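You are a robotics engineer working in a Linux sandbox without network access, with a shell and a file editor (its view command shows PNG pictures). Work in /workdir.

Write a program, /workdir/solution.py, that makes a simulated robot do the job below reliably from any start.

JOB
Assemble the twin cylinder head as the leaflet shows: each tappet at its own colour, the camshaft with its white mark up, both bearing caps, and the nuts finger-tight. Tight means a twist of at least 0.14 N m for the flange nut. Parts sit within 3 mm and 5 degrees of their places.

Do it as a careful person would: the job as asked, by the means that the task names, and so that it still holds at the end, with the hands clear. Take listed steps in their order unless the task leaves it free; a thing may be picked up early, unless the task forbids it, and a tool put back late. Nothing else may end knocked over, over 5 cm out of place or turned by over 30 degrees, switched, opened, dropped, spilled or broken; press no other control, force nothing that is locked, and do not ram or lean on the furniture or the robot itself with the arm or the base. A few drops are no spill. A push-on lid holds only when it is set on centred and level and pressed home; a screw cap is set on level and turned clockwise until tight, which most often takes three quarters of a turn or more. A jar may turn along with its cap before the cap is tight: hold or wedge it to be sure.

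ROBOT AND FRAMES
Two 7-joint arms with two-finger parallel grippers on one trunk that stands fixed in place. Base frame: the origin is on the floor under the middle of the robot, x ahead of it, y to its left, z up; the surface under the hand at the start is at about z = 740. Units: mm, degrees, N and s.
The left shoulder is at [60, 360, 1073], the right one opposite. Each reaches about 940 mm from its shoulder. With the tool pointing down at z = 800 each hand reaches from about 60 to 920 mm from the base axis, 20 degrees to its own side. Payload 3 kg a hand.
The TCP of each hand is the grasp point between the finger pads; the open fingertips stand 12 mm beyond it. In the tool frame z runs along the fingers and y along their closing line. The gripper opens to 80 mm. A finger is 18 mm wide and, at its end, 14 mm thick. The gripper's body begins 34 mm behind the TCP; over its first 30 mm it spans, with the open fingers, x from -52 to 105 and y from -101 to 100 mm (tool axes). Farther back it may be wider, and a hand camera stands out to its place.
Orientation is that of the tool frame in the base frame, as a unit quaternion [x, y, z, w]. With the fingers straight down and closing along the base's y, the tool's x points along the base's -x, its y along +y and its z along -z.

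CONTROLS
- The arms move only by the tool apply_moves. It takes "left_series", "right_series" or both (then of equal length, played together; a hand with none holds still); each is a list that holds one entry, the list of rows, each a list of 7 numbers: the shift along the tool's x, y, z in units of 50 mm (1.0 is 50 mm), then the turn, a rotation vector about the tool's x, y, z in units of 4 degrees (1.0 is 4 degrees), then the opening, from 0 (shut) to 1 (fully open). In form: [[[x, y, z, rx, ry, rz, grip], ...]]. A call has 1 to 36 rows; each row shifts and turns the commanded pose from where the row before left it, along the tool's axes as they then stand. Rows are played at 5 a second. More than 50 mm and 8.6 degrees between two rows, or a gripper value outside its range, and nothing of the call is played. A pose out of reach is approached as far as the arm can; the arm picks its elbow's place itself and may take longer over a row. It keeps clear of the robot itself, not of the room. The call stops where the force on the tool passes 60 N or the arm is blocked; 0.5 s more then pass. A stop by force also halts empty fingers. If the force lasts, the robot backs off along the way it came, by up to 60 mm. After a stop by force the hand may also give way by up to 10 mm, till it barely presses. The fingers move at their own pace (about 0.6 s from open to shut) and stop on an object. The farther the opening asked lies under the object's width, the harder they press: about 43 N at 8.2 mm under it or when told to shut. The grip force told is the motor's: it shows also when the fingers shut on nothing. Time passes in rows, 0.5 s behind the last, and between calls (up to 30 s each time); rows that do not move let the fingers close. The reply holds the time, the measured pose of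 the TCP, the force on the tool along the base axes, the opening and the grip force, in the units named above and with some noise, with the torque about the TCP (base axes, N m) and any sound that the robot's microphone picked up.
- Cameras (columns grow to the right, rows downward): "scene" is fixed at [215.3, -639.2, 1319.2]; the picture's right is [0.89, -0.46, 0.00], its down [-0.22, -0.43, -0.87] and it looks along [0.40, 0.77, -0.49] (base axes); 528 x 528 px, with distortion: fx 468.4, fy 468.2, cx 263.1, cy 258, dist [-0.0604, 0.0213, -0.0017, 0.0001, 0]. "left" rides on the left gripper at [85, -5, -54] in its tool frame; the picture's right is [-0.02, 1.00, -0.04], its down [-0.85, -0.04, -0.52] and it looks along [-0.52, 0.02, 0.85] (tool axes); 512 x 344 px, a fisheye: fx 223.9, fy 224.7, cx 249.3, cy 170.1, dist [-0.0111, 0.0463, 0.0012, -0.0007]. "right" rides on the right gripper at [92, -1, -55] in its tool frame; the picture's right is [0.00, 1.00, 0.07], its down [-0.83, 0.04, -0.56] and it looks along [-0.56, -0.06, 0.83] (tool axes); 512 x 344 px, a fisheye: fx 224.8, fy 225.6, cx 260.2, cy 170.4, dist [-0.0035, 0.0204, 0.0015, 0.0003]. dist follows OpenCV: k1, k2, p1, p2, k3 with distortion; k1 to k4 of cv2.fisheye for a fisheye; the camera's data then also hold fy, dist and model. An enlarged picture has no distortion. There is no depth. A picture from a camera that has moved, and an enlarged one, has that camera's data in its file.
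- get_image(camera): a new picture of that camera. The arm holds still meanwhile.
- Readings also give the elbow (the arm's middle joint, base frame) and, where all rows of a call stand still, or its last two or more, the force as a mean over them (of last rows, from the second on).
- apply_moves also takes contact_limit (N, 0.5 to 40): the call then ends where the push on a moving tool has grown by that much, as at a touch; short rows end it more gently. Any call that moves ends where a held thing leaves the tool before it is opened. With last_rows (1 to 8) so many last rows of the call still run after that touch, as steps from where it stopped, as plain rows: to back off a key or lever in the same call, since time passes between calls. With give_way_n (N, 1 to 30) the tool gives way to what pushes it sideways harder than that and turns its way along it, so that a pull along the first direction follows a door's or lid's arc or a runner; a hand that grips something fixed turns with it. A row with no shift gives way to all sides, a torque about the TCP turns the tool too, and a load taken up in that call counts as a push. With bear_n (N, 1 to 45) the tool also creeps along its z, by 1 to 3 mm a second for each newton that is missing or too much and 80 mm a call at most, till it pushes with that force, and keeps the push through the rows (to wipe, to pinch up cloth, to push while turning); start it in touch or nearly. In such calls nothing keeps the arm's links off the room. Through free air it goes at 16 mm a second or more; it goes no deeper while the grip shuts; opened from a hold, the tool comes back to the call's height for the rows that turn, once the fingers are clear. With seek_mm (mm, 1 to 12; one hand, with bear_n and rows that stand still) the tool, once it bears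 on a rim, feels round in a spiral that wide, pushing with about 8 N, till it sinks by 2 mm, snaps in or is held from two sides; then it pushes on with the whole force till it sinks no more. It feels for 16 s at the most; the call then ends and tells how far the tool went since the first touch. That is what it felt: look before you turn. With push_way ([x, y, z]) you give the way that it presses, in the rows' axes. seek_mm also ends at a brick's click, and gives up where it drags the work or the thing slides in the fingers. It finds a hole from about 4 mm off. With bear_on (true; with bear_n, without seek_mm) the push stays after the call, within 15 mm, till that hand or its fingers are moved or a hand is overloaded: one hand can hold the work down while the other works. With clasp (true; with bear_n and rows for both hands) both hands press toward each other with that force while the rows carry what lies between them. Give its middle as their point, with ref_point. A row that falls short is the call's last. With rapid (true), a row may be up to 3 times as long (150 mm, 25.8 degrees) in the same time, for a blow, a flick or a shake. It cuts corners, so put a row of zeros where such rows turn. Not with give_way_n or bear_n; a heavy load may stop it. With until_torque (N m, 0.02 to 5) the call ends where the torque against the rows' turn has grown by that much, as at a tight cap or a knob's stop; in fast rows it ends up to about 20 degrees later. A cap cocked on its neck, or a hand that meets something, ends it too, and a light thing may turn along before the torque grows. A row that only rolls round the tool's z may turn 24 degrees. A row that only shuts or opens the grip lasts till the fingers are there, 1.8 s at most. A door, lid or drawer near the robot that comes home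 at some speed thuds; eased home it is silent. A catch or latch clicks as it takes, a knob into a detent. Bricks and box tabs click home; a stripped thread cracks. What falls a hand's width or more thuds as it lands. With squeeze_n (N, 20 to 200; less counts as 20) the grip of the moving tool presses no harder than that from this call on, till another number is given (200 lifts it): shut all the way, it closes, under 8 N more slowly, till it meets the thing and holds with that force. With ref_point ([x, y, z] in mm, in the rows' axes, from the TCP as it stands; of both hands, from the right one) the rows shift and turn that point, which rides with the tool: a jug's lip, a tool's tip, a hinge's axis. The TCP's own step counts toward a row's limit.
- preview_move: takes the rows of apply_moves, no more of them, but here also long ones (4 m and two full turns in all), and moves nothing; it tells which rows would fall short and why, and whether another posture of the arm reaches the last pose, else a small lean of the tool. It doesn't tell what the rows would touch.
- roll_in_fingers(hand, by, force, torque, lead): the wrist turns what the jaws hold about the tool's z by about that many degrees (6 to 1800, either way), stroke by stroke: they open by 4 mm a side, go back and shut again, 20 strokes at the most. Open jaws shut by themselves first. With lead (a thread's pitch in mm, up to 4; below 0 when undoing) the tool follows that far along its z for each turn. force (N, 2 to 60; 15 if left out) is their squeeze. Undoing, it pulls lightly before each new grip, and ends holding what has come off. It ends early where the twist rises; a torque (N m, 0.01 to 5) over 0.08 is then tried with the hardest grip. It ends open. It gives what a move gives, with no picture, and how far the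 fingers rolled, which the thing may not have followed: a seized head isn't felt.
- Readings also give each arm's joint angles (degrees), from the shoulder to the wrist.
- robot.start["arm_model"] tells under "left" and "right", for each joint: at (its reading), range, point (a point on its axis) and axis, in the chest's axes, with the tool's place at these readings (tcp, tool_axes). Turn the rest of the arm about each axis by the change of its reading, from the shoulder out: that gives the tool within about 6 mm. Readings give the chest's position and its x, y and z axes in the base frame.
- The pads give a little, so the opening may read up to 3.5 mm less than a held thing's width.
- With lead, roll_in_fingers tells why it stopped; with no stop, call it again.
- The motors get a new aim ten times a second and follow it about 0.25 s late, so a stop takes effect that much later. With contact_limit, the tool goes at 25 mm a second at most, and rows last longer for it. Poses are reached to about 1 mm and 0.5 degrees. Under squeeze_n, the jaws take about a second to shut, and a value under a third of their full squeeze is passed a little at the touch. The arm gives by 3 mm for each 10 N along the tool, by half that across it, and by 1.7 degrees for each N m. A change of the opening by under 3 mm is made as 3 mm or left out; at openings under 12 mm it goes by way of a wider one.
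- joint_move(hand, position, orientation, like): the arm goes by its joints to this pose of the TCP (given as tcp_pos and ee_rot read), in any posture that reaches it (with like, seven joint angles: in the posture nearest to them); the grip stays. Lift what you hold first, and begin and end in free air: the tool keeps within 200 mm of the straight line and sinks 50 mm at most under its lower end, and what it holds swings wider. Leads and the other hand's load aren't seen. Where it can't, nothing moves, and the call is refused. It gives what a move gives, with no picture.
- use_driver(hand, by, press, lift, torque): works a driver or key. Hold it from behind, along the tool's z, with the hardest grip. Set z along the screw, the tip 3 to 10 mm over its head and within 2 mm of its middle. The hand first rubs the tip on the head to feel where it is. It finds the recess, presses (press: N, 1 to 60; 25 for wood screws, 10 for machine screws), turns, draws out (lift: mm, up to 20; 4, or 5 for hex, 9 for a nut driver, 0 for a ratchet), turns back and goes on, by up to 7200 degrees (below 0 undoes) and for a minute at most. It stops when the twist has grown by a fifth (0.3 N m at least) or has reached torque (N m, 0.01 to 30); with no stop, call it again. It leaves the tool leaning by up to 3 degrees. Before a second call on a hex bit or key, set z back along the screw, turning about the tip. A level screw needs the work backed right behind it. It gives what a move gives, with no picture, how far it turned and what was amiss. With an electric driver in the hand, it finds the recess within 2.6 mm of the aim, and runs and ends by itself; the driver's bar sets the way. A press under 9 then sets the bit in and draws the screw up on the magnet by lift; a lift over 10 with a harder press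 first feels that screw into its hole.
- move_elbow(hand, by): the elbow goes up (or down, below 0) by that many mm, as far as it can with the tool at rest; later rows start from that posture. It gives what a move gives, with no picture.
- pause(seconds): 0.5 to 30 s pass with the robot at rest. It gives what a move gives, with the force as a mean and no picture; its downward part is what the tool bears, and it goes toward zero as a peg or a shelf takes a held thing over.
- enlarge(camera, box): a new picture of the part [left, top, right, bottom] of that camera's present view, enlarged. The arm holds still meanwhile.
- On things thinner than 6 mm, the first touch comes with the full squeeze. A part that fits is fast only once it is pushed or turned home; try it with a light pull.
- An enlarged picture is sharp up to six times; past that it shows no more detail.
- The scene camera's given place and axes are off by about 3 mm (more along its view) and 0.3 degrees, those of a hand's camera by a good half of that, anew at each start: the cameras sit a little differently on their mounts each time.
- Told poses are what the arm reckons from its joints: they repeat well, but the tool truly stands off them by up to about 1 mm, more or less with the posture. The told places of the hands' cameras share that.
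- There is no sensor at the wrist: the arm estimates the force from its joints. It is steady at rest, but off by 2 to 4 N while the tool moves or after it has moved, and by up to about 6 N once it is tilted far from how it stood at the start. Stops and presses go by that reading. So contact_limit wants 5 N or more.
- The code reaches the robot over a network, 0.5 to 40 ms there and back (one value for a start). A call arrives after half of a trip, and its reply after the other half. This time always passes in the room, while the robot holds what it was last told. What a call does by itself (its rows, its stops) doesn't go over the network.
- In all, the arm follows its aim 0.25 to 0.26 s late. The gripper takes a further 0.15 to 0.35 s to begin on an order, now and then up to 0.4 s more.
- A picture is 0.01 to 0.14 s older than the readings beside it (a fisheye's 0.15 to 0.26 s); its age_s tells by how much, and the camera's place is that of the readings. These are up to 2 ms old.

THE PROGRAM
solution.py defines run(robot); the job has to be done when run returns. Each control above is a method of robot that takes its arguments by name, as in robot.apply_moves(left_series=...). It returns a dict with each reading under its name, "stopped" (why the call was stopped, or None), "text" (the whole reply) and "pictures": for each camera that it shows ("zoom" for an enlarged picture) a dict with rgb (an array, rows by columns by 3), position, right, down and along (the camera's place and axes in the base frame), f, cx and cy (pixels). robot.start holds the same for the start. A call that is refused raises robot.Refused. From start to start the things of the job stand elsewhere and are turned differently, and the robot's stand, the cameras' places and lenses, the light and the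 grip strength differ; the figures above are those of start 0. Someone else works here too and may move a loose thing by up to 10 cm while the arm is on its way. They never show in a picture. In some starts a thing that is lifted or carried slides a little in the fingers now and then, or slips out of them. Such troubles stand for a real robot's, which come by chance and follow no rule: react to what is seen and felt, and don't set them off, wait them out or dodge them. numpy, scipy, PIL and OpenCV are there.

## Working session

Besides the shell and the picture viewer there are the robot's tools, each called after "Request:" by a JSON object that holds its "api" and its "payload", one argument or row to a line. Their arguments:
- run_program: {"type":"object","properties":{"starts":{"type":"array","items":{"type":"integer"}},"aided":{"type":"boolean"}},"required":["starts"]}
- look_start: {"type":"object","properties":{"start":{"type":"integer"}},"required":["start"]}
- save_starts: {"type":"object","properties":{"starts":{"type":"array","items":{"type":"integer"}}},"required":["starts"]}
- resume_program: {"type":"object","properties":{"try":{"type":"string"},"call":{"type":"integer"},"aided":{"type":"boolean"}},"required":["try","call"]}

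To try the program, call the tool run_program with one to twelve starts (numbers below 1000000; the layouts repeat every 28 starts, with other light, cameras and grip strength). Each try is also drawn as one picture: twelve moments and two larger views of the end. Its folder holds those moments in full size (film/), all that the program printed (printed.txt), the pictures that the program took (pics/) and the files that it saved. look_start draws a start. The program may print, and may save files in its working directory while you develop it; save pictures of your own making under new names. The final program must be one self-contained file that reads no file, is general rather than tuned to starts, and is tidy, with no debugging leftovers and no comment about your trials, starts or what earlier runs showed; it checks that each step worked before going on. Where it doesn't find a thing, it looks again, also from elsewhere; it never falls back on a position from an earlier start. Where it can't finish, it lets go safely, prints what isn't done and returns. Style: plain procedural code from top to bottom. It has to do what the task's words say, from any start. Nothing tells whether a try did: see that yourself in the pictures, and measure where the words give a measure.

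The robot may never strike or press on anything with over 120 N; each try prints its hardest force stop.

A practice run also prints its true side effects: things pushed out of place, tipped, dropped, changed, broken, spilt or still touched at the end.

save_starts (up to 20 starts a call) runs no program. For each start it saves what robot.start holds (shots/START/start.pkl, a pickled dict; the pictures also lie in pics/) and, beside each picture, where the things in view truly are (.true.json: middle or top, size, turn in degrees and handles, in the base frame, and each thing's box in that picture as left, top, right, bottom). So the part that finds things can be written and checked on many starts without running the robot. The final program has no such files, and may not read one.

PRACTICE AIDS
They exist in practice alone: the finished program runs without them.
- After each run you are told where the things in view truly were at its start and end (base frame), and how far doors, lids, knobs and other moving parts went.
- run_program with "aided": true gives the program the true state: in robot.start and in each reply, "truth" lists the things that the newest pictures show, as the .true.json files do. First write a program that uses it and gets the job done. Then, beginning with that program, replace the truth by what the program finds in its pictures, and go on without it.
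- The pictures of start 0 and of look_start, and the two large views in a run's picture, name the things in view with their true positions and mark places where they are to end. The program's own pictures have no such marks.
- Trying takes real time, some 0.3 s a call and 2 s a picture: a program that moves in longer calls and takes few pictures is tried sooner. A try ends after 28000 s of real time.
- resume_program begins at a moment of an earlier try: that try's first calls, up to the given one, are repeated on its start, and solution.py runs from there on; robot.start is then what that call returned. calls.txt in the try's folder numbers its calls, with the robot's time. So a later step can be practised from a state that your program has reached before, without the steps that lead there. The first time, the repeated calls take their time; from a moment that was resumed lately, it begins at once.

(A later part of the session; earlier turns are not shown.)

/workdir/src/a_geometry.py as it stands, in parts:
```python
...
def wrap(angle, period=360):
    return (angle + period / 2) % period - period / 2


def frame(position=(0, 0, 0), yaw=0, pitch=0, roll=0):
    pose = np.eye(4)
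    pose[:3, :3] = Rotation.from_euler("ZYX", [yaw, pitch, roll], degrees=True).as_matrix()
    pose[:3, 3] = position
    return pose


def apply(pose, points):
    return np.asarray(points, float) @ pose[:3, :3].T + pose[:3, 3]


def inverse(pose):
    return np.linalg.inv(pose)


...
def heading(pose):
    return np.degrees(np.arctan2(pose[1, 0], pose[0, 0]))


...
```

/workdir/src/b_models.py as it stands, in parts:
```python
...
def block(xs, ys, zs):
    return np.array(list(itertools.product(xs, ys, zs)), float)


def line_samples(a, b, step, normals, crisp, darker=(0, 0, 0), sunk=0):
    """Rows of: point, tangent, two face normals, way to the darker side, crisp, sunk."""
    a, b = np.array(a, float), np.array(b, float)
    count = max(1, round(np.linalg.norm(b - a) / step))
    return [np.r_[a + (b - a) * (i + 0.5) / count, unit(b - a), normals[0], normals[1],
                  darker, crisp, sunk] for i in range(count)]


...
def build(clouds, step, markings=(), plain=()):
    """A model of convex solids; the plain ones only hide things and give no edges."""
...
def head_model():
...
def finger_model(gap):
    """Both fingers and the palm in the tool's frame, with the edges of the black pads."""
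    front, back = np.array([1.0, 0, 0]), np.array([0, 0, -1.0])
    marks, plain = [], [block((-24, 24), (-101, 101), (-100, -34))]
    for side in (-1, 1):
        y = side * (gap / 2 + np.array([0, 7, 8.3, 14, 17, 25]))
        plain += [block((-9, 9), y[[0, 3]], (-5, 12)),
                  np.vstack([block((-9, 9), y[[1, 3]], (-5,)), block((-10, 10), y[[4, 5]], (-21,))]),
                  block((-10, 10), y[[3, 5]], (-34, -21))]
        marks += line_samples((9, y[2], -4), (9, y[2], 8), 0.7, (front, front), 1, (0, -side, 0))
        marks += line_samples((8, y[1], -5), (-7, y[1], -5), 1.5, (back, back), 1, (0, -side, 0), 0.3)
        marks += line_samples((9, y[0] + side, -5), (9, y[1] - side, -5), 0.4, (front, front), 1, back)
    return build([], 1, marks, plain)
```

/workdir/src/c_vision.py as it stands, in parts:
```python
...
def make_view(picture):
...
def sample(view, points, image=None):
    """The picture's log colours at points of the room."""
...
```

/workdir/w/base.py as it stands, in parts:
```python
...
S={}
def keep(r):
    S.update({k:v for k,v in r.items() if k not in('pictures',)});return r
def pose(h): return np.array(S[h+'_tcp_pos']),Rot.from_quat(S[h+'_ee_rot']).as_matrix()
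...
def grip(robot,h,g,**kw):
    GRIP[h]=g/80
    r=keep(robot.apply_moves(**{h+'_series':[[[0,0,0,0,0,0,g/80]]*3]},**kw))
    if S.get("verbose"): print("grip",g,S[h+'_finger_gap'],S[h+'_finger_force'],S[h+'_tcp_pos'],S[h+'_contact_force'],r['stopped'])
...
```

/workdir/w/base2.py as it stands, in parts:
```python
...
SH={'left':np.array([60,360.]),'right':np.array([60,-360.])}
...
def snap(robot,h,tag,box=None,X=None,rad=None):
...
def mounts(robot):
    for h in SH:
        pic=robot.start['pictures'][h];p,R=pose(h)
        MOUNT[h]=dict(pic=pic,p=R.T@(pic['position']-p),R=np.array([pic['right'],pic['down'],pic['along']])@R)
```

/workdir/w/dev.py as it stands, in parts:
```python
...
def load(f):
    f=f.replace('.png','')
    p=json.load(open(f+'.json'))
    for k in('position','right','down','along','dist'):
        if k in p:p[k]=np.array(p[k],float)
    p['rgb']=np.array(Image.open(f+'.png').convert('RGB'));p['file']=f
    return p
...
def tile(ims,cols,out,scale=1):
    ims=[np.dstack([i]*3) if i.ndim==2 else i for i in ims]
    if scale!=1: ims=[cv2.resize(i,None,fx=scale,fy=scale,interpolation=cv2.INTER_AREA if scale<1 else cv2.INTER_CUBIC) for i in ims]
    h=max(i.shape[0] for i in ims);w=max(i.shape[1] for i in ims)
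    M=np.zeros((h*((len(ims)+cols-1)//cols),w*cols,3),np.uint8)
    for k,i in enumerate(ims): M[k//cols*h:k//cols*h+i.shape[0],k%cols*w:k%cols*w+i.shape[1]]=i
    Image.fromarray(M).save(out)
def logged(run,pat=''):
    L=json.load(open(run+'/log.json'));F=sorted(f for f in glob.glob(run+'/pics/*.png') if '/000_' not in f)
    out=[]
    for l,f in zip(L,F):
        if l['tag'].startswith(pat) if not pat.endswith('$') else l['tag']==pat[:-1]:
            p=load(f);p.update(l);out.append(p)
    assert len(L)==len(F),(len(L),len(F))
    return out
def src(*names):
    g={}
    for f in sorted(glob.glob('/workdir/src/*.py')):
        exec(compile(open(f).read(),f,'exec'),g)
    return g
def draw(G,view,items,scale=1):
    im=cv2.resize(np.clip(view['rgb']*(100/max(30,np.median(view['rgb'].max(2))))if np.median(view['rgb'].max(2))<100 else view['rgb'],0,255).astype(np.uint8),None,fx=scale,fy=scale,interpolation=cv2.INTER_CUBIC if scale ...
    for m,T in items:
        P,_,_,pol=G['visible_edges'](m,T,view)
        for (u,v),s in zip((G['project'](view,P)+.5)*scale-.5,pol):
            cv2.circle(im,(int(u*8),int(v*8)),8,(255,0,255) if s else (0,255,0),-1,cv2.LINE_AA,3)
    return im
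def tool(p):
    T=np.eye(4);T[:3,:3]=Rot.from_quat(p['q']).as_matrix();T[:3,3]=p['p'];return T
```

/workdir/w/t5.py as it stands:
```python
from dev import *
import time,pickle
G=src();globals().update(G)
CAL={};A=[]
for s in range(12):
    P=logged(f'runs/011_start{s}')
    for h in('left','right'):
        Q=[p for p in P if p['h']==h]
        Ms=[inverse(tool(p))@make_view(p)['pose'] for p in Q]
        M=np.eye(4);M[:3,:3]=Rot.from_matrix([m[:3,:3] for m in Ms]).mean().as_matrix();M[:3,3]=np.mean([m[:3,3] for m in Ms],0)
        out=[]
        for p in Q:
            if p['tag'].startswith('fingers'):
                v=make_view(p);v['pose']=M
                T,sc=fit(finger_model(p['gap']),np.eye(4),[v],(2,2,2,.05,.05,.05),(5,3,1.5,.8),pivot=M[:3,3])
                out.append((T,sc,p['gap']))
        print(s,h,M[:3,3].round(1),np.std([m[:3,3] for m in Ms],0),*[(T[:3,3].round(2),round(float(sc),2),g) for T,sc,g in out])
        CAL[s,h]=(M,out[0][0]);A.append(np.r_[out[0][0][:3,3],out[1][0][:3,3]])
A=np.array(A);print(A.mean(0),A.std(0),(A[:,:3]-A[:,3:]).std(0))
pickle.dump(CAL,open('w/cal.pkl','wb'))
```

View /workdir/start0/pics/000_scene.png

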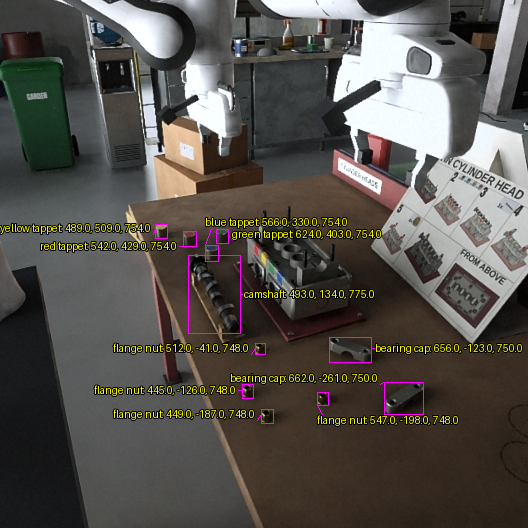

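View /workdir/w/m.png

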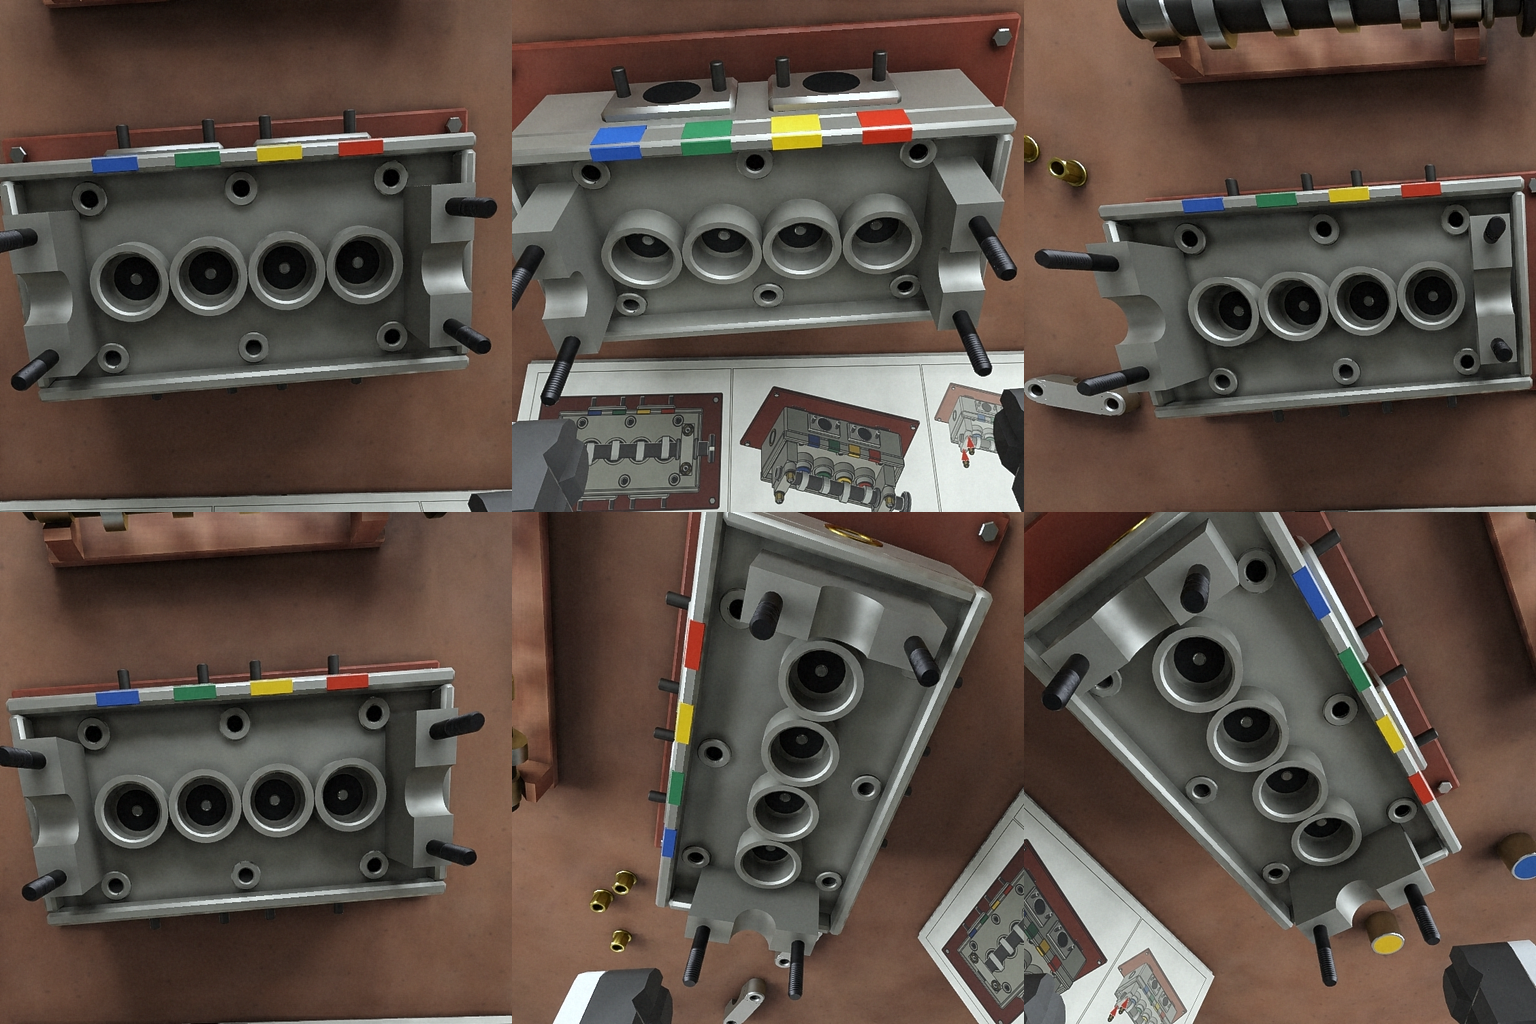

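```bash
cd /workdir; cat > w/t6.py <<'E'
from dev import *
G=src();globals().update(G)
ims=[]
for s in (0,1,3):
    P=logged(f'runs/011_start{s}','fingers')
    for p in P[:2]:
        v=make_view(p);v['pose']=inverse(tool(p))@v['pose']
        m=finger_model(p['gap'])
        T,sc=fit(m,np.eye(4),[v],(2,2,2,.05,.05,.05),(5,3,1.5,.8),pivot=v['pose'][:3,3])
        print(p['gap'],T[:3,3],sc)
        ims.append(draw(G,v,[(m,T)]))
tile(ims[::2]+ims[1::2],3,'w/m.png')
E
python3 w/t6.py
```

```text
30.2 [ 4.74 -0.22 -1.8 ] 0.9091972159214798
0.0 [1.18 0.02 0.58] 0.8983018248694918
29.5 [ 4.87  1.19 -4.68] 0.9017908808772779
0.0 [ 0.25  1.24 -2.34] 0.9144267422654796
30.1 [ 4.86 -0.37 -3.27] 0.9036499673566725
0.0 [ 0.46 -0.57 -0.41] 0.9013530451081238
```

View /workdir/w/m.png

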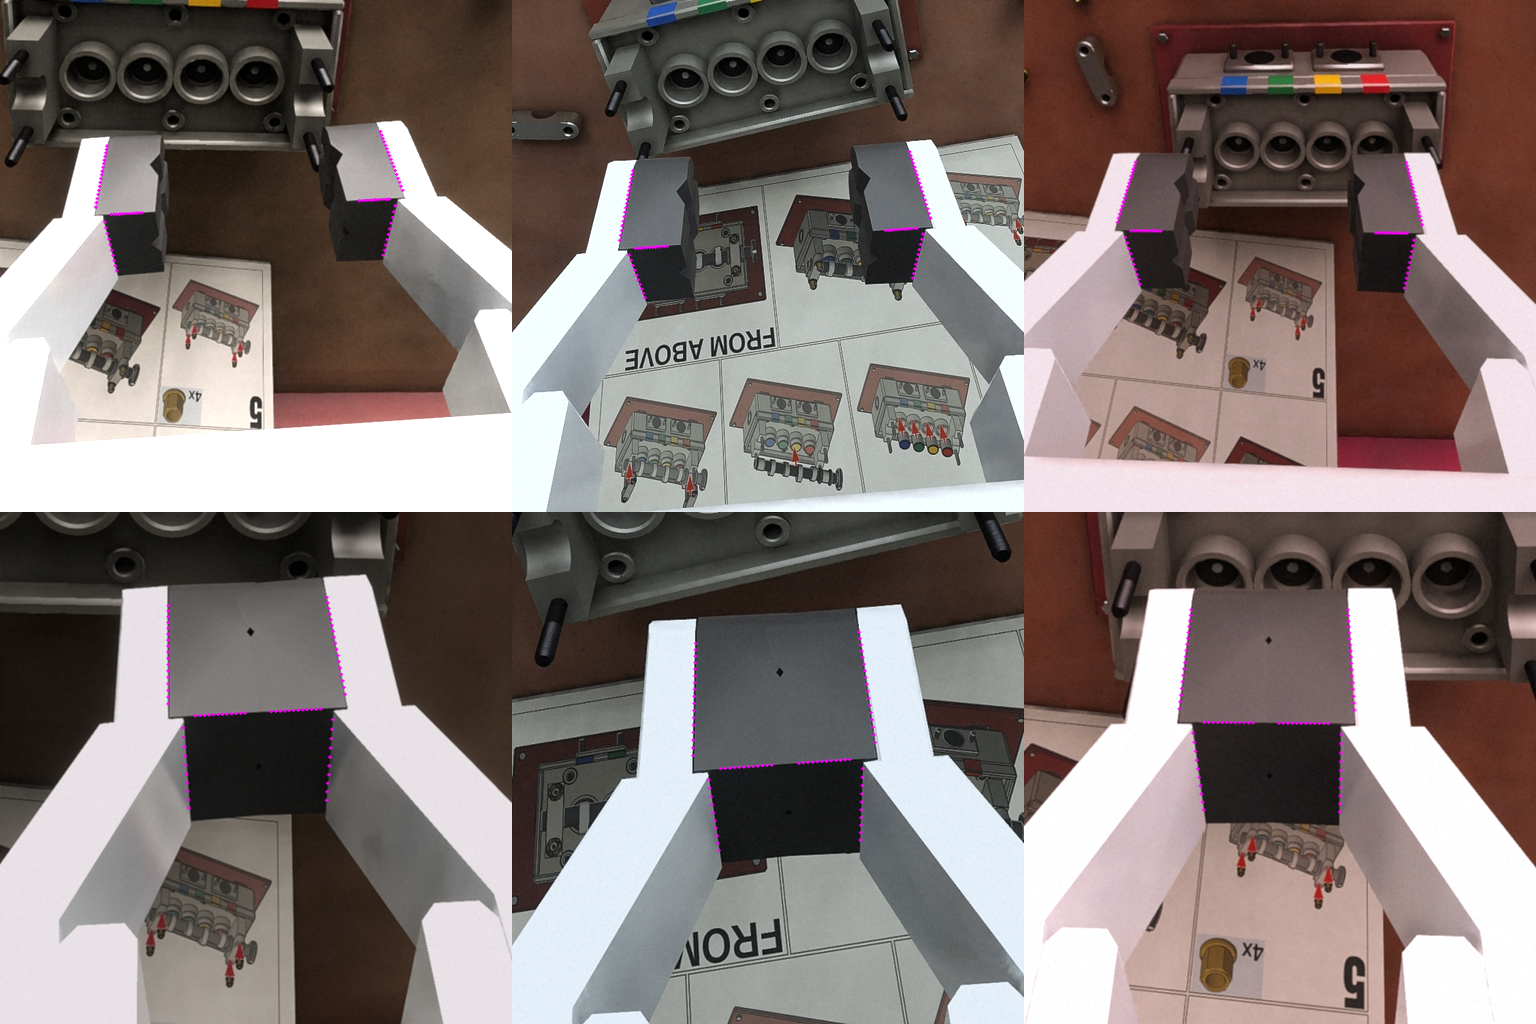

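```bash
cd /workdir; cp solution.py w/collect011.py; cat w/base.py w/base2.py > solution.py; cat >> solution.py <<'E'
def run(robot):
    keep(robot.start);mounts(robot)
    for h in SH:
        for g in (80,70,45,20):
            if g<80: grip(robot,h,g);keep(robot.pause(seconds=.5))
            gs=[keep(robot.pause(seconds=.5))[h+'_finger_gap'] for i in range(4)]
            if h=='left':print(g,gs,end='')
            S[h+'_finger_gap']=float(np.mean(gs))
            snap(robot,h,'fingers',X=pose(h)[0],rad=g/2+16)
E
```

```text
(no output)
```

Request:
{"api": "run_program", "payload": {
  "starts": [0,1,2,3,4,5],
  "aided": true
}}

```text
start 0: the program ran to its end; ended at 48 s after 52 calls; force stops 0; side effects: none; picture: runs/012_start0/film.png
truly, at the start (base frame, mm): red tappet middle [542.0, 429.0, 754.0], turned 46.0 degrees; yellow tappet middle [489.0, 509.0, 754.0], turned -53.0 degrees; green tappet middle [624.0, 403.0, 754.0], turned 122.0 degrees; blue tappet middle [566.0, 330.0, 754.0], turned -146.0 degrees; camshaft middle [493.0, 134.0, 775.0], turned -95.0 degrees; bearing cap middle [656.0, -123.0, 750.0], turned -148.0 degrees; bearing cap middle [662.0, -261.0, 750.0], turned 98.0 degrees; flange nut middle [445.0, -126.0, 748.0], turned -157.0 degrees; flange nut middle [449.0, -187.0, 748.0], turned 12.0 degrees; flange nut middle [512.0, -41.0, 748.0], turned 15.0 degrees; flange nut middle [547.0, -198.0, 748.0], turned 101.0 degrees
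truly, at the end (base frame, mm): red tappet middle [542.0, 429.0, 754.0], turned 46.0 degrees; yellow tappet middle [489.0, 509.0, 754.0], turned -53.0 degrees; green tappet middle [624.0, 403.0, 754.0], turned 122.0 degrees; blue tappet middle [566.0, 330.0, 754.0], turned -146.0 degrees; camshaft middle [493.0, 134.0, 775.0], turned -95.0 degrees; bearing cap middle [656.0, -123.0, 750.0], turned -148.0 degrees; bearing cap middle [662.0, -261.0, 750.0], turned 98.0 degrees; flange nut middle [445.0, -126.0, 748.0], turned -157.0 degrees; flange nut middle [449.0, -187.0, 748.0], turned 12.0 degrees; flange nut middle [512.0, -41.0, 748.0], turned 15.0 degrees; flange nut middle [547.0, -198.0, 748.0], turned 101.0 degrees
80 [80.1, 80.1, 80.1, 80.1]70 [70.0, 70.0, 70.0, 70.0]45 [45.1, 45.1, 45.1, 45.1]20 [19.9, 19.9, 19.9, 19.9]

start 1: the program ran to its end; ended at 47 s after 52 calls; force stops 0; side effects: none; picture: runs/012_start1/film.png
truly, at the start (base frame, mm): red tappet middle [436.0, 366.0, 745.0], turned 84.0 degrees; yellow tappet middle [673.0, 397.0, 745.0], turned -89.0 degrees; green tappet middle [400.0, 323.0, 745.0], turned -118.0 degrees; blue tappet middle [545.0, 350.0, 745.0], turned 39.0 degrees; camshaft middle [512.0, 112.0, 765.0], turned -79.0 degrees; bearing cap middle [792.0, -85.0, 741.0], turned 174.0 degrees; bearing cap middle [783.0, -209.0, 741.0], turned 175.0 degrees; flange nut middle [612.0, -113.0, 739.0], turned 25.0 degrees; flange nut middle [640.0, -161.0, 739.0], turned -3.0 degrees; flange nut middle [625.0, -81.0, 739.0], turned 162.0 degrees; flange nut middle [687.0, -242.0, 739.0], turned -168.0 degrees
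truly, at the end (base frame, mm): red tappet middle [436.0, 366.0, 745.0], turned 84.0 degrees; yellow tappet middle [673.0, 397.0, 745.0], turned -89.0 degrees; green tappet middle [400.0, 323.0, 745.0], turned -118.0 degrees; blue tappet middle [545.0, 350.0, 745.0], turned 39.0 degrees; camshaft middle [512.0, 112.0, 765.0], turned -79.0 degrees; bearing cap middle [792.0, -85.0, 741.0], turned 174.0 degrees; bearing cap middle [783.0, -209.0, 741.0], turned 175.0 degrees; flange nut middle [612.0, -113.0, 739.0], turned 25.0 degrees; flange nut middle [640.0, -161.0, 739.0], turned -3.0 degrees; flange nut middle [625.0, -81.0, 739.0], turned 162.0 degrees; flange nut middle [687.0, -242.0, 739.0], turned -168.0 degrees
80 [79.9, 79.9, 79.9, 79.9]70 [70.0, 70.0, 70.0, 70.0]45 [44.9, 44.9, 44.9, 44.9]20 [20.0, 20.0, 20.0, 20.0]

start 2: the program ran to its end; ended at 48 s after 52 calls; force stops 0; side effects: none; picture: runs/012_start2/film.png
truly, at the start (base frame, mm): red tappet middle [608.0, 292.0, 751.0], turned 65.0 degrees; yellow tappet middle [556.0, 342.0, 751.0], turned -142.0 degrees; green tappet middle [446.0, 369.0, 751.0], turned -105.0 degrees; blue tappet middle [532.0, 195.0, 751.0], turned 31.0 degrees; camshaft middle [407.0, 30.0, 758.0], turned 92.0 degrees; bearing cap middle [625.0, -283.0, 747.0], turned -50.0 degrees; bearing cap middle [559.0, -389.0, 747.0], turned -94.0 degrees; flange nut middle [378.0, -185.0, 746.0], turned 95.0 degrees; flange nut middle [392.0, -376.0, 746.0], turned -54.0 degrees; flange nut middle [601.0, -225.0, 746.0], turned -11.0 degrees; flange nut middle [369.0, -248.0, 746.0], turned 164.0 degrees
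truly, at the end (base frame, mm): red tappet middle [608.0, 292.0, 751.0], turned 65.0 degrees; yellow tappet middle [556.0, 342.0, 751.0], turned -142.0 degrees; green tappet middle [446.0, 369.0, 751.0], turned -105.0 degrees; blue tappet middle [532.0, 195.0, 751.0], turned 31.0 degrees; camshaft middle [407.0, 30.0, 758.0], turned 92.0 degrees; bearing cap middle [625.0, -283.0, 747.0], turned -50.0 degrees; bearing cap middle [559.0, -389.0, 747.0], turned -94.0 degrees; flange nut middle [378.0, -185.0, 746.0], turned 95.0 degrees; flange nut middle [392.0, -376.0, 746.0], turned -54.0 degrees; flange nut middle [601.0, -225.0, 746.0], turned -11.0 degrees; flange nut middle [369.0, -248.0, 746.0], turned 164.0 degrees
80 [80.0, 80.0, 80.0, 80.0]70 [70.0, 70.0, 70.0, 70.0]45 [44.8, 44.8, 44.8, 44.8]20 [20.0, 20.0, 20.0, 20.0]

start 3: the program ran to its end; ended at 48 s after 52 calls; force stops 0; side effects: none; picture: runs/012_start3/film.png
truly, at the start (base frame, mm): red tappet middle [534.0, 418.0, 759.0], turned 35.0 degrees; yellow tappet middle [618.0, 474.0, 759.0], turned 137.0 degrees; green tappet middle [634.0, 417.0, 759.0], turned 78.0 degrees; blue tappet middle [593.0, 548.0, 759.0], turned 109.0 degrees; camshaft middle [550.0, 166.0, 777.0], turned -90.0 degrees; bearing cap middle [697.0, -41.0, 755.0], turned -74.0 degrees; bearing cap middle [571.0, -40.0, 755.0], turned -158.0 degrees; flange nut middle [705.0, -123.0, 753.0], turned -14.0 degrees; flange nut middle [621.0, -178.0, 753.0], turned 26.0 degrees; flange nut middle [619.0, -48.0, 753.0], turned 49.0 degrees; flange nut middle [745.0, -159.0, 753.0], turned 112.0 degrees
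truly, at the end (base frame, mm): red tappet middle [534.0, 418.0, 759.0], turned 35.0 degrees; yellow tappet middle [618.0, 474.0, 759.0], turned 137.0 degrees; green tappet middle [634.0, 417.0, 759.0], turned 78.0 degrees; blue tappet middle [593.0, 548.0, 759.0], turned 109.0 degrees; camshaft middle [550.0, 166.0, 777.0], turned -90.0 degrees; bearing cap middle [697.0, -41.0, 755.0], turned -74.0 degrees; bearing cap middle [571.0, -40.0, 755.0], turned -158.0 degrees; flange nut middle [705.0, -123.0, 753.0], turned -14.0 degrees; flange nut middle [621.0, -178.0, 753.0], turned 26.0 degrees; flange nut middle [619.0, -48.0, 753.0], turned 49.0 degrees; flange nut middle [745.0, -159.0, 753.0], turned 112.0 degrees
80 [80.0, 80.0, 80.0, 80.0]70 [70.1, 70.1, 70.1, 70.1]45 [45.0, 45.0, 45.0, 45.0]20 [20.1, 20.1, 20.1, 20.1]

start 4: the program ran to its end; ended at 48 s after 52 calls; force stops 0; side effects: none; picture: runs/012_start4/film.png
truly, at the start (base frame, mm): red tappet middle [446.0, 315.0, 748.0], turned -48.0 degrees; yellow tappet middle [399.0, 47.0, 748.0], turned 114.0 degrees; green tappet middle [511.0, 170.0, 748.0], turned -72.0 degrees; blue tappet middle [440.0, 173.0, 748.0], turned 15.0 degrees; camshaft middle [338.0, -19.0, 769.0], turned -95.0 degrees; bearing cap middle [648.0, -156.0, 744.0], turned -168.0 degrees; bearing cap middle [578.0, -307.0, 744.0], turned 167.0 degrees; flange nut middle [412.0, -253.0, 742.0], turned 57.0 degrees; flange nut middle [430.0, -299.0, 742.0], turned 140.0 degrees; flange nut middle [331.0, -304.0, 742.0], turned 34.0 degrees; flange nut middle [482.0, -328.0, 742.0], turned 178.0 degrees; leaflet middle [808.0, -228.0, 869.0], turned -102.0 degrees
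truly, at the end (base frame, mm): red tappet middle [446.0, 315.0, 748.0], turned -48.0 degrees; yellow tappet middle [399.0, 47.0, 748.0], turned 114.0 degrees; green tappet middle [511.0, 170.0, 748.0], turned -72.0 degrees; blue tappet middle [440.0, 173.0, 748.0], turned 15.0 degrees; camshaft middle [338.0, -19.0, 769.0], turned -95.0 degrees; bearing cap middle [648.0, -156.0, 744.0], turned -168.0 degrees; bearing cap middle [578.0, -307.0, 744.0], turned 167.0 degrees; flange nut middle [412.0, -253.0, 742.0], turned 57.0 degrees; flange nut middle [430.0, -299.0, 742.0], turned 140.0 degrees; flange nut middle [331.0, -304.0, 742.0], turned 34.0 degrees; flange nut middle [482.0, -328.0, 742.0], turned 178.0 degrees; leaflet middle [808.0, -228.0, 869.0], turned -102.0 degrees
80 [80.2, 80.2, 80.2, 80.2]70 [69.9, 69.9, 69.9, 69.9]45 [44.8, 44.8, 44.8, 44.8]20 [20.1, 20.1, 20.1, 20.1]

start 5: the program ran to its end; ended at 48 s after 52 calls; force stops 0; side effects: none; picture: runs/012_start5/film.png
truly, at the start (base frame, mm): red tappet middle [500.0, 197.0, 745.0], turned -166.0 degrees; yellow tappet middle [624.0, 120.0, 745.0], turned -79.0 degrees; green tappet middle [570.0, 198.0, 745.0], turned 159.0 degrees; blue tappet middle [379.0, 214.0, 745.0], turned 101.0 degrees; camshaft middle [399.0, -58.0, 767.0], turned -97.0 degrees; bearing cap middle [574.0, -330.0, 741.0], turned 150.0 degrees; bearing cap middle [495.0, -452.0, 741.0], turned -35.0 degrees; flange nut middle [433.0, -193.0, 739.0], turned 155.0 degrees; flange nut middle [309.0, -325.0, 739.0], turned 114.0 degrees; flange nut middle [330.0, -246.0, 739.0], turned -23.0 degrees; flange nut middle [379.0, -264.0, 739.0], turned 177.0 degrees
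truly, at the end (base frame, mm): red tappet middle [500.0, 197.0, 745.0], turned -166.0 degrees; yellow tappet middle [624.0, 120.0, 745.0], turned -79.0 degrees; green tappet middle [570.0, 198.0, 745.0], turned 159.0 degrees; blue tappet middle [379.0, 214.0, 745.0], turned 101.0 degrees; camshaft middle [399.0, -58.0, 767.0], turned -97.0 degrees; bearing cap middle [574.0, -330.0, 741.0], turned 150.0 degrees; bearing cap middle [495.0, -452.0, 741.0], turned -35.0 degrees; flange nut middle [433.0, -193.0, 739.0], turned 155.0 degrees; flange nut middle [309.0, -325.0, 739.0], turned 114.0 degrees; flange nut middle [330.0, -246.0, 739.0], turned -23.0 degrees; flange nut middle [379.0, -264.0, 739.0], turned 177.0 degrees
80 [80.0, 80.0, 80.0, 80.0]70 [70.0, 70.0, 70.0, 70.0]45 [45.0, 45.0, 45.0, 45.0]20 [20.0, 20.0, 20.0, 20.0]
```

```bash
cd /workdir; cat > w/t6.py <<'E'
from dev import *
G=src();globals().update(G)
def fm(gap,a,b,x0=9,z0=-5):
    front, back = np.array([1.0, 0, 0]), np.array([0, 0, -1.0])
    marks, plain = [], [block((-24, 24), (-101, 101), (-100, -34))]
    for side in (-1, 1):
        y = side * (gap / 2 + np.array([0, b, a, 14, 17, 25]))
        marks += line_samples((x0, y[2], -4), (x0, y[2], 8), 0.7, (front, front), 1, (0, -side, 0))
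        marks += line_samples((8, y[1], z0), (-7, y[1], z0), 1.5, (back, back), 1, (0, -side, 0), 0.3)
        marks += line_samples((x0, y[0] + side, z0), (x0, y[1] - side, z0), 0.4, (front, front), 1, back)
    return build([], 1, marks, plain)
V=[]
for s in range(6):
    P=logged(f'runs/012_start{s}','fingers')
    for p in P:
        v=make_view(p);v['pose']=inverse(tool(p))@v['pose'];V.append((v,p['gap']))
for a,b in ((8.3,7),(9,7.7),(9.5,8.2),(9.5,8.6),(9.5,7.8),(10,8.7)):
    R=[fit(fm(g,a,b),np.eye(4),[v],(3,3,3,.05,.05,.05),(5,3,1.5,.8),pivot=v['pose'][:3,3]) for v,g in V]
    A=np.array([T[:3,3] for T,s in R]).reshape(-1,4,3);sc=np.array([s for T,s in R]).reshape(-1,4)
    print(a,b,'mean',A.mean(0).ravel(),'sd',(A-A.mean(1,keepdims=True)).std(0).ravel(),sc.mean(0))
    if a==9.5 and b==8.2: print(A[:,0].T);tile([draw(G,v,[(fm(g,a,b),T)]) for (v,g),(T,s) in zip(V[:8],R)],4,'w/m.png',.75)
E
python3 w/t6.py
```

```text
8.3 7 mean [ 1.02 -0.58 -1.11  1.29 -0.56 -1.26  2.2  -0.53 -1.77  3.94 -0.48 -2.78] sd [0.12 0.06 0.06 0.1  0.05 0.04 0.12 0.03 0.07 0.19 0.1  0.11] [0.85 0.86 0.88 0.89]
9 7.7 mean [-0.11 -0.6  -0.42  0.02 -0.58 -0.49  0.43 -0.56 -0.71  1.03 -0.54 -1.03] sd [0.09 0.04 0.05 0.07 0.03 0.03 0.12 0.03 0.07 0.14 0.05 0.08] [0.85 0.86 0.88 0.9 ]
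9.5 8.2 mean [-0.92 -0.61  0.08 -0.88 -0.6   0.06 -0.83 -0.58  0.05 -1.06 -0.58  0.21] sd [0.08 0.03 0.04 0.06 0.02 0.03 0.12 0.03 0.07 0.12 0.03 0.07] [0.86 0.86 0.88 0.9 ]
[[ 1.23 -1.07  1.07 -0.93 -3.07 -3.12  1.17  0.5   1.72 -0.77 -2.92 -4.9 ]
 [-0.03  0.11  1.03 -0.01 -1.67 -1.85 -0.73 -2.2   0.19 -0.96  0.76 -2.01]
 [ 0.66  0.76 -3.12 -0.01  1.57  0.52 -0.56 -0.68 -1.04 -1.27  3.65  0.46]]
9.5 8.6 mean [-1.04 -0.62  0.26 -1.02 -0.6   0.26 -1.07 -0.59  0.28 -1.34 -0.58  0.42] sd [0.08 0.03 0.05 0.06 0.02 0.03 0.12 0.03 0.08 0.14 0.03 0.08] [0.87 0.87 0.86 0.82]
9.5 7.8 mean [-0.91 -0.62  0.01 -0.88 -0.6   0.02 -0.83 -0.58  0.04 -0.93 -0.57  0.11] sd [0.08 0.03 0.05 0.06 0.03 0.03 0.12 0.03 0.07 0.13 0.04 0.08] [0.76 0.75 0.77 0.79]
10 8.7 mean [-1.74 -0.63  0.57 -1.79 -0.62  0.61 -2.1  -0.61  0.81 -3.15 -0.62  1.46] sd [0.08 0.03 0.05 0.05 0.02 0.04 0.12 0.03 0.07 0.11 0.04 0.07] [0.86 0.87 0.89 0.9 ]
```

View /workdir/w/m.png

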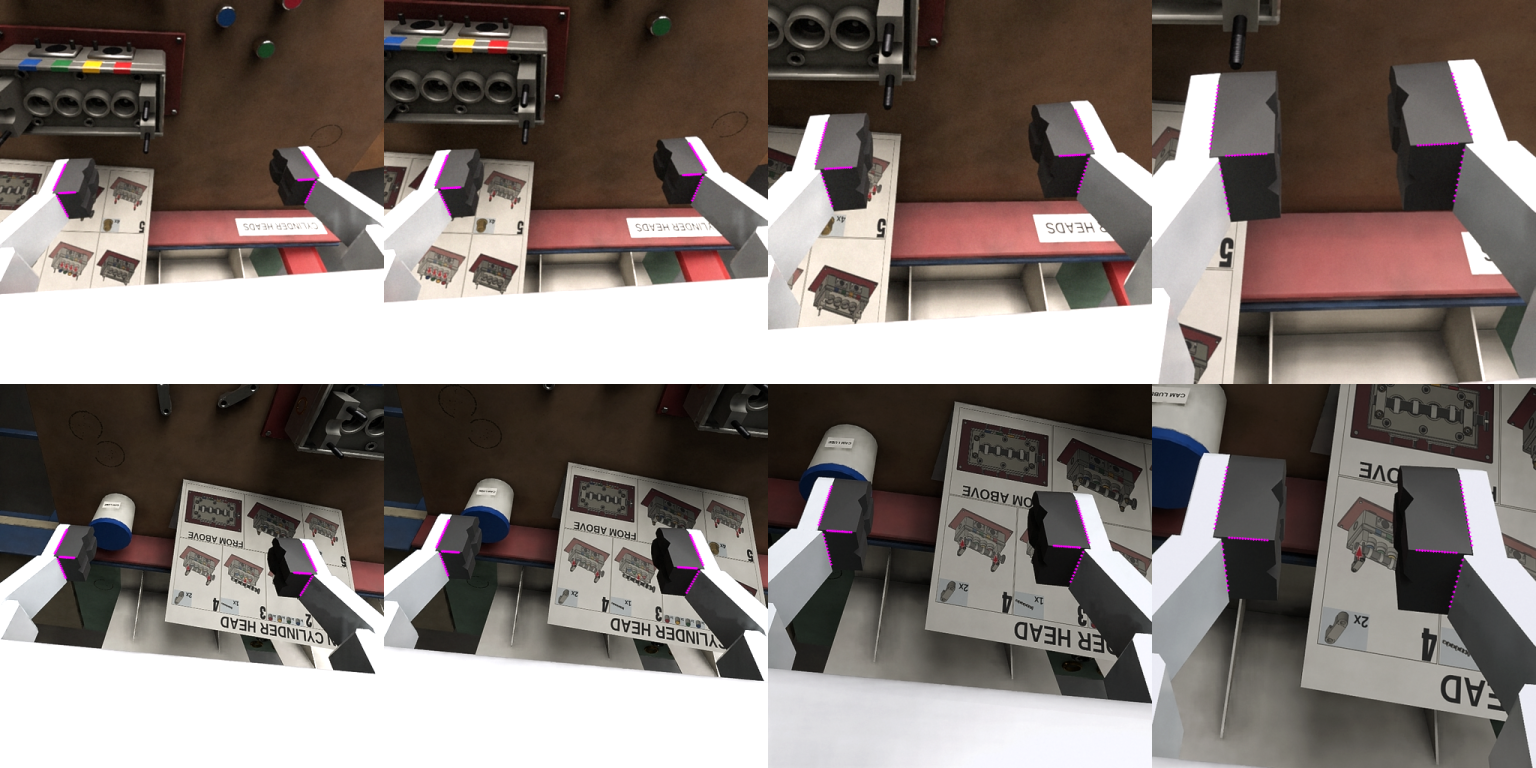

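```bash
cd /workdir; sed -i 's/np.array(\[0, 7, 8.3, 14, 17, 25\])/np.array([0, 8.2, 9.5, 15, 18, 26])/' src/b_models.py; python3 w/t5.py | tail -1; cat > w/t7.py <<'E'
from dev import *
ims=[]
for s in (2,4,5,8,10,11):
    P=logged(f'runs/011_start{s}','surveyz')
    ims+=[p['rgb'][::-1,::-1] for p in P]
tile(ims,4,'w/m.png',.66)
E
python3 w/t7.py
```

```text
[-1.3  -0.15  0.29 -0.17  0.21 -0.36] [1.69 1.45 1.56 0.53 0.93 0.88] [1.74 1.32 1.01]
```

View /workdir/w/m.png

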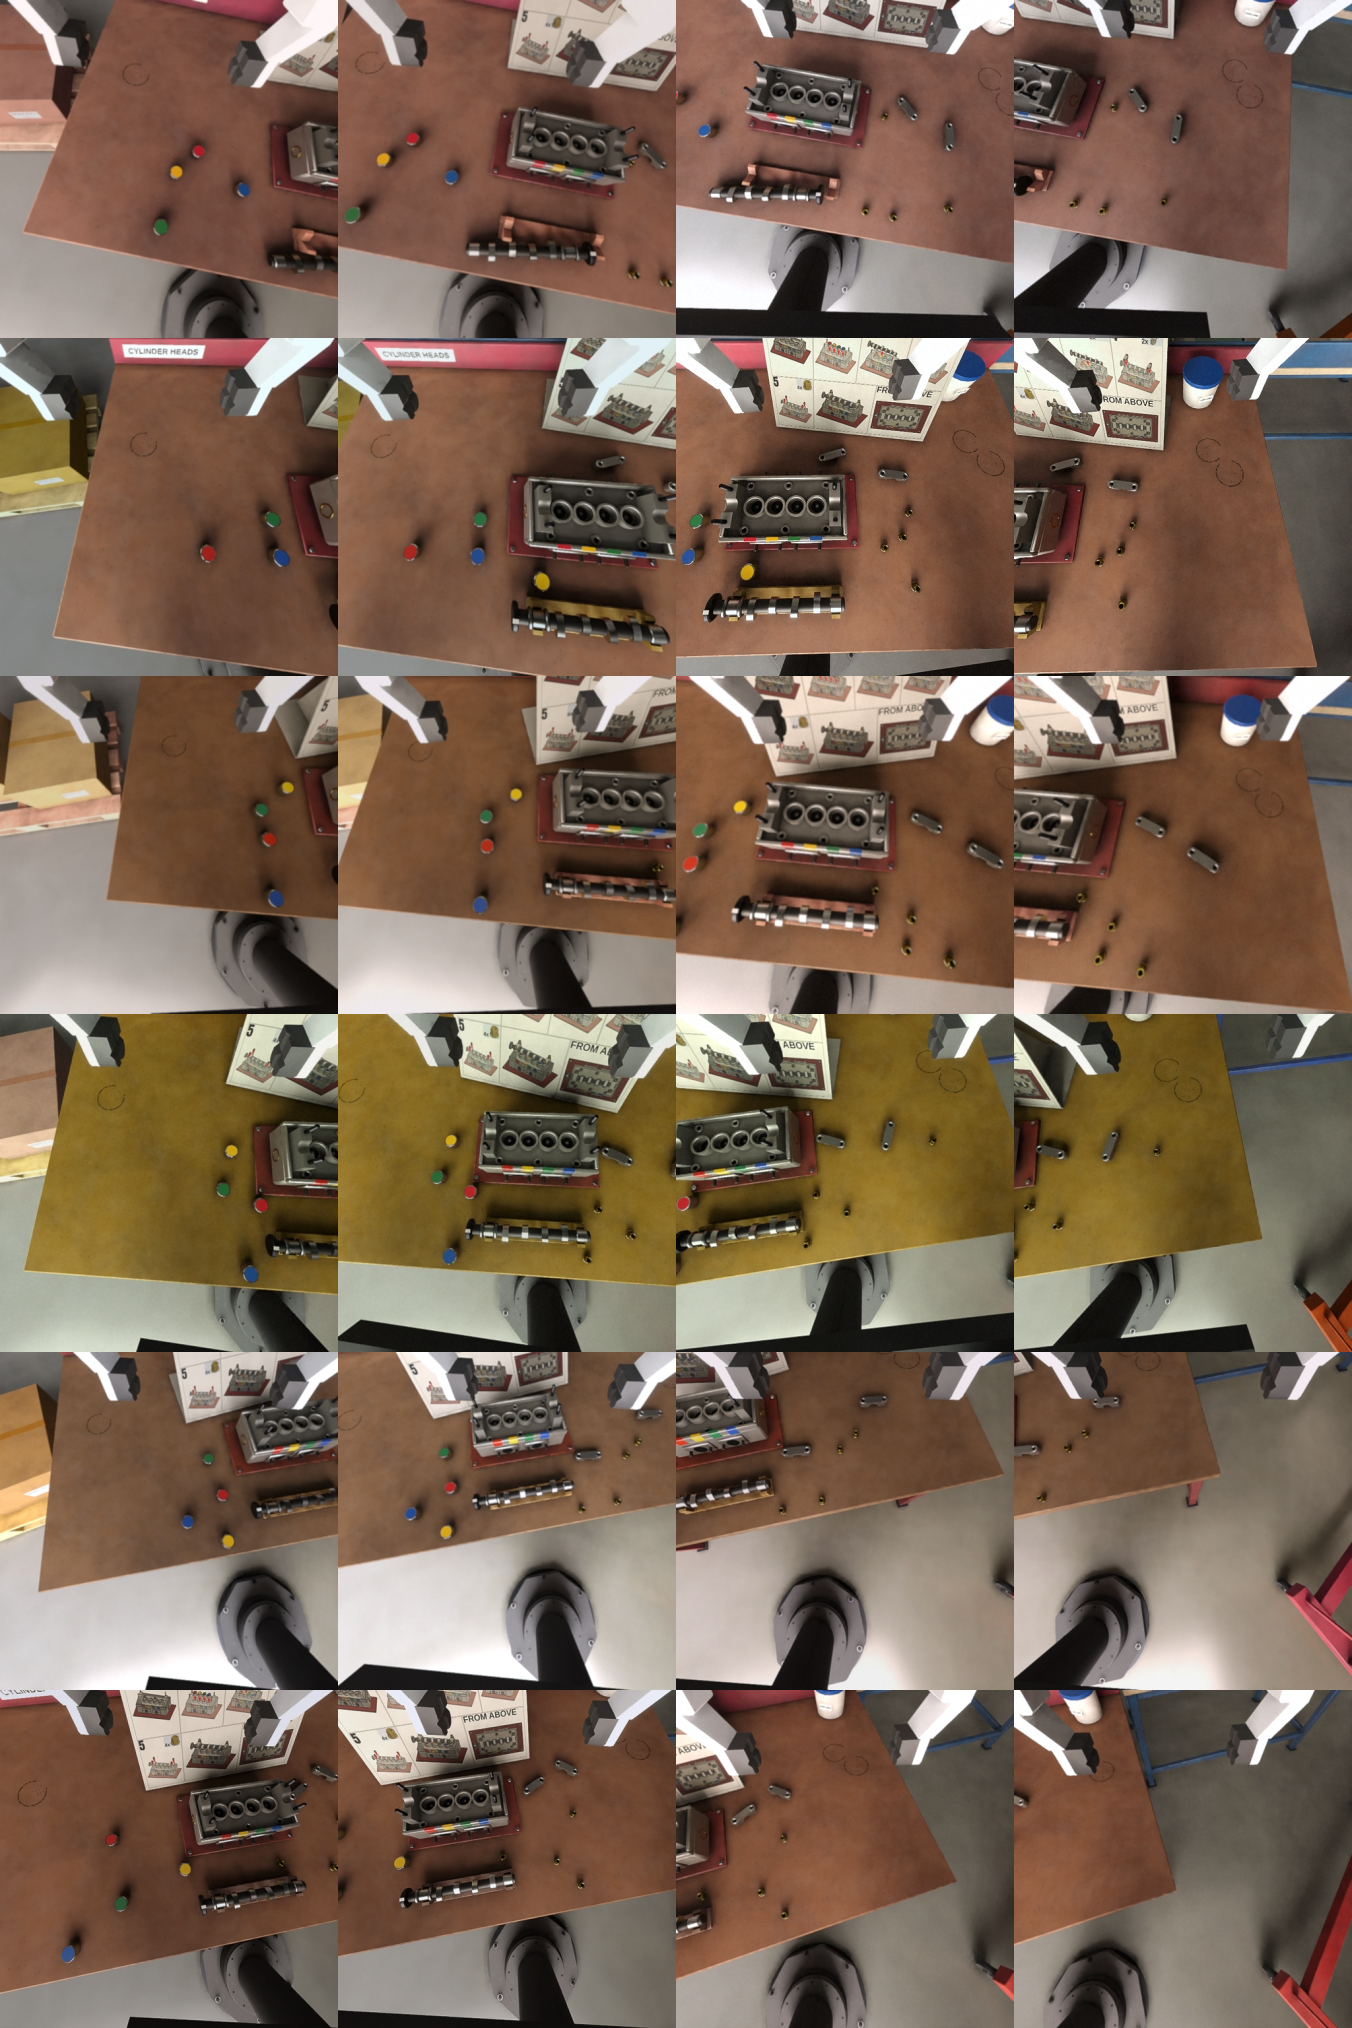

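```bash
cd /workdir; cat > src/d_finding.py <<'E'
# ---------------------------------------------------------------- finding things in pictures

HUES = {"red": 0, "yellow": 50, "green": 135, "blue": 220}


def colour_match(rgb, colour):
    """How well pixels show one of the four marking colours, from 0 to 1."""
    pixels = np.asarray(rgb, np.float32)
    hue, saturation, value = cv2.cvtColor(pixels.reshape(-1, 1, 3), cv2.COLOR_RGB2HSV)[:, 0].T
    width = 22 if colour in ("red", "yellow") else 40
    match = (np.exp(-(wrap(hue - HUES[colour]) / width) ** 4) * np.clip((saturation - 0.15) / 0.25, 0, 1)
             * np.clip(value * saturation / 20, 0, 1))
    return match.reshape(pixels.shape[:-1])


def colour_at(view, points):
    """The marking colour that shows best at these points, and how well."""
    rgb = sample(view, points, view["rgb"])
    matches = [colour_match(rgb, colour).mean() for colour in COLOURS]
    return COLOURS[np.argmax(matches)], max(matches)


def on_level(view, pixels, z):
    """Where the rays through pixels of an enlarged picture meet a level plane."""
    flat = (np.asarray(pixels, float) - (view["cx"], view["cy"])) / (view["f"], view["fy"])
    rays = np.concatenate([flat, np.ones_like(flat[..., :1])], -1) @ view["pose"][:3, :3].T
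    eye = view["pose"][:3, 3]
    return eye + rays * (z - eye[2]) / np.minimum(rays[..., 2:], -1e-3)


def patch_points(x):
    return block(x + np.arange(-6, 7, 3), (-59, -57), (RIM_Z,))


def head_guesses(view, table):
    """Poses of the head that would explain a row of the four colours, the likeliest first."""
    spots = []
    for colour in ("green", "blue"):
        mask = (colour_match(view["rgb"], colour) > 0.5).astype(np.uint8)
        _, _, stats, centres = cv2.connectedComponentsWithStats(mask)
        small = (stats[:, 4] > 12) & (stats[:, 4] < 2500)
        spots.append(on_level(view, centres[small], table + RIM_Z))
    guesses = []
    for green, blue in itertools.product(*spots):
        for order in itertools.permutations(COLOURS):
            green_x, blue_x = BORE_X[order.index("green")], BORE_X[order.index("blue")]
            along = (blue - green) / (blue_x - green_x)
            scale = np.linalg.norm(along)
            if not 0.8 < scale < 1.2:
                continue
            pose = frame(yaw=np.degrees(np.arctan2(along[1], along[0]))) @ np.diag([scale] * 3 + [1])
            pose[:3, 3] = green - apply(pose, (green_x, -59, RIM_Z - 1))
            match = min(colour_match(sample(view, apply(pose, patch_points(x)), view["rgb"]), colour).mean()
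                        for x, colour in zip(BORE_X, order))
            if match > 0.25:
                guesses.append((match, pose))
    return [pose for _, pose in sorted(guesses, key=lambda guess: -guess[0])[:4]]


E
cat >> w/dev.py <<'E'
def views(G,s,pat,run='011'):
    import pickle
    CAL=pickle.load(open('/workdir/w/cal.pkl','rb'));out=[]
    for p in logged(f'/workdir/runs/{run}_start{s}',pat):
        v=G['make_view'](p);M,T=CAL[s,p['h']]
        W=v['pose']@np.linalg.inv(M);v['pose']=W@np.linalg.inv(T)@M
        v['screens']=[(G['finger_model'](p['gap']),W)];v['tool']=W
        v.update({k:p[k] for k in('tag','truth','h','X','gap')});out.append(v)
    return out
def truth0(s):
    T={}
    for l in json.load(open(f'/workdir/runs/011_start{s}/log.json')):
        if l['tag']=='survey':
            for t in l['truth']:T[t['name'],round(t['centre'][0]/3),round(t['centre'][1]/3)]=t
    return list(T.values())
E
cat > w/t7.py <<'E'
from dev import *
import time,pickle
G=src();globals().update(G)
HM=head_model();HP={}
for s in range(12):
    V=views(G,s,'surveyz');t0=time.time();T=truth0(s)
    tab=np.median([t['foot_top_z'][0] for t in T]);cam=[t for t in T if t['name']=='camshaft'][0]
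    R=[]
    for v in V[1:3]:
        for g in head_guesses(v,740):
            R.append(fit(HM,g,[v],(5,5,5,0,0,4,.05),(12,8,5,3),pivot=apply(g,(0,-59,90))))
    P,sc=max(R,key=lambda r:r[1])
    P,sc1=fit(HM,P,V[1:3],(5,5,10,0,0,2,.04),(12,8,5,3))
    P2,sc2=fit(HM,P,V+views(G,s,'head'),(5,5,10,0,0,2,.04),(5,3,1.5,1.5))
    HP[s]=P2
    print(s,np.array([r[1] for r in R]),round(sc1,2),P[:3,3],'|',P2[:3,3],round(heading(P2),2),round(sc2,2),'tab',tab,'scale',round(P[2,2],3),round(P2[2,2],3),max(cam['size'])/250,round(time.time()-t0,1))
pickle.dump(HP,open('w/head.pkl','wb'))
E
python3 w/t7.py
```

```text
0 [0.3] 0.54 [669.25 103.3  740.61] | [670.52 103.98 739.06] -94.86 0.5 tab 740.0 scale 1.048 1.054 1.052 0.5
1 [0.54 0.15 0.14 0.12 0.48 0.47] 0.45 [688.97 132.23 734.  ] | [690.83 132.52 732.96] -79.11 0.5 tab 732.0 scale 0.997 1.0 1.004 0.7
2 [0.41 0.11 0.12] 0.43 [610.91 -39.95 741.32] | [612.15 -39.24 738.42] -96.08 0.42 tab 739.0 scale 0.947 0.958 0.956 0.6
3 [0.09 0.12 0.14] 0.14 [724.25 127.58 745.12] | [724.93 127.37 744.75] -78.4 0.12 tab 747.0 scale 0.935 0.94 0.936 0.6
4 [0.15 0.49 0.14 0.64] 0.55 [516.31 -48.86 737.08] | [516.48 -48.47 736.69] -94.67 0.46 tab 735.0 scale 1.02 1.02 1.028 0.7
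5 [0.15 0.39 0.13 0.46] 0.43 [576.11 -94.5  733.29] | [576.56 -94.15 731.39] -97.16 0.42 tab 732.0 scale 1.061 1.068 1.068 0.7Traceback (most recent call last):
  File "/workdir/w/t7.py", line 12, in <module>
    P,sc=max(R,key=lambda r:r[1])
         ~~~^^^^^^^^^^^^^^^^^^^^^
ValueError: max() iterable argument is empty
```

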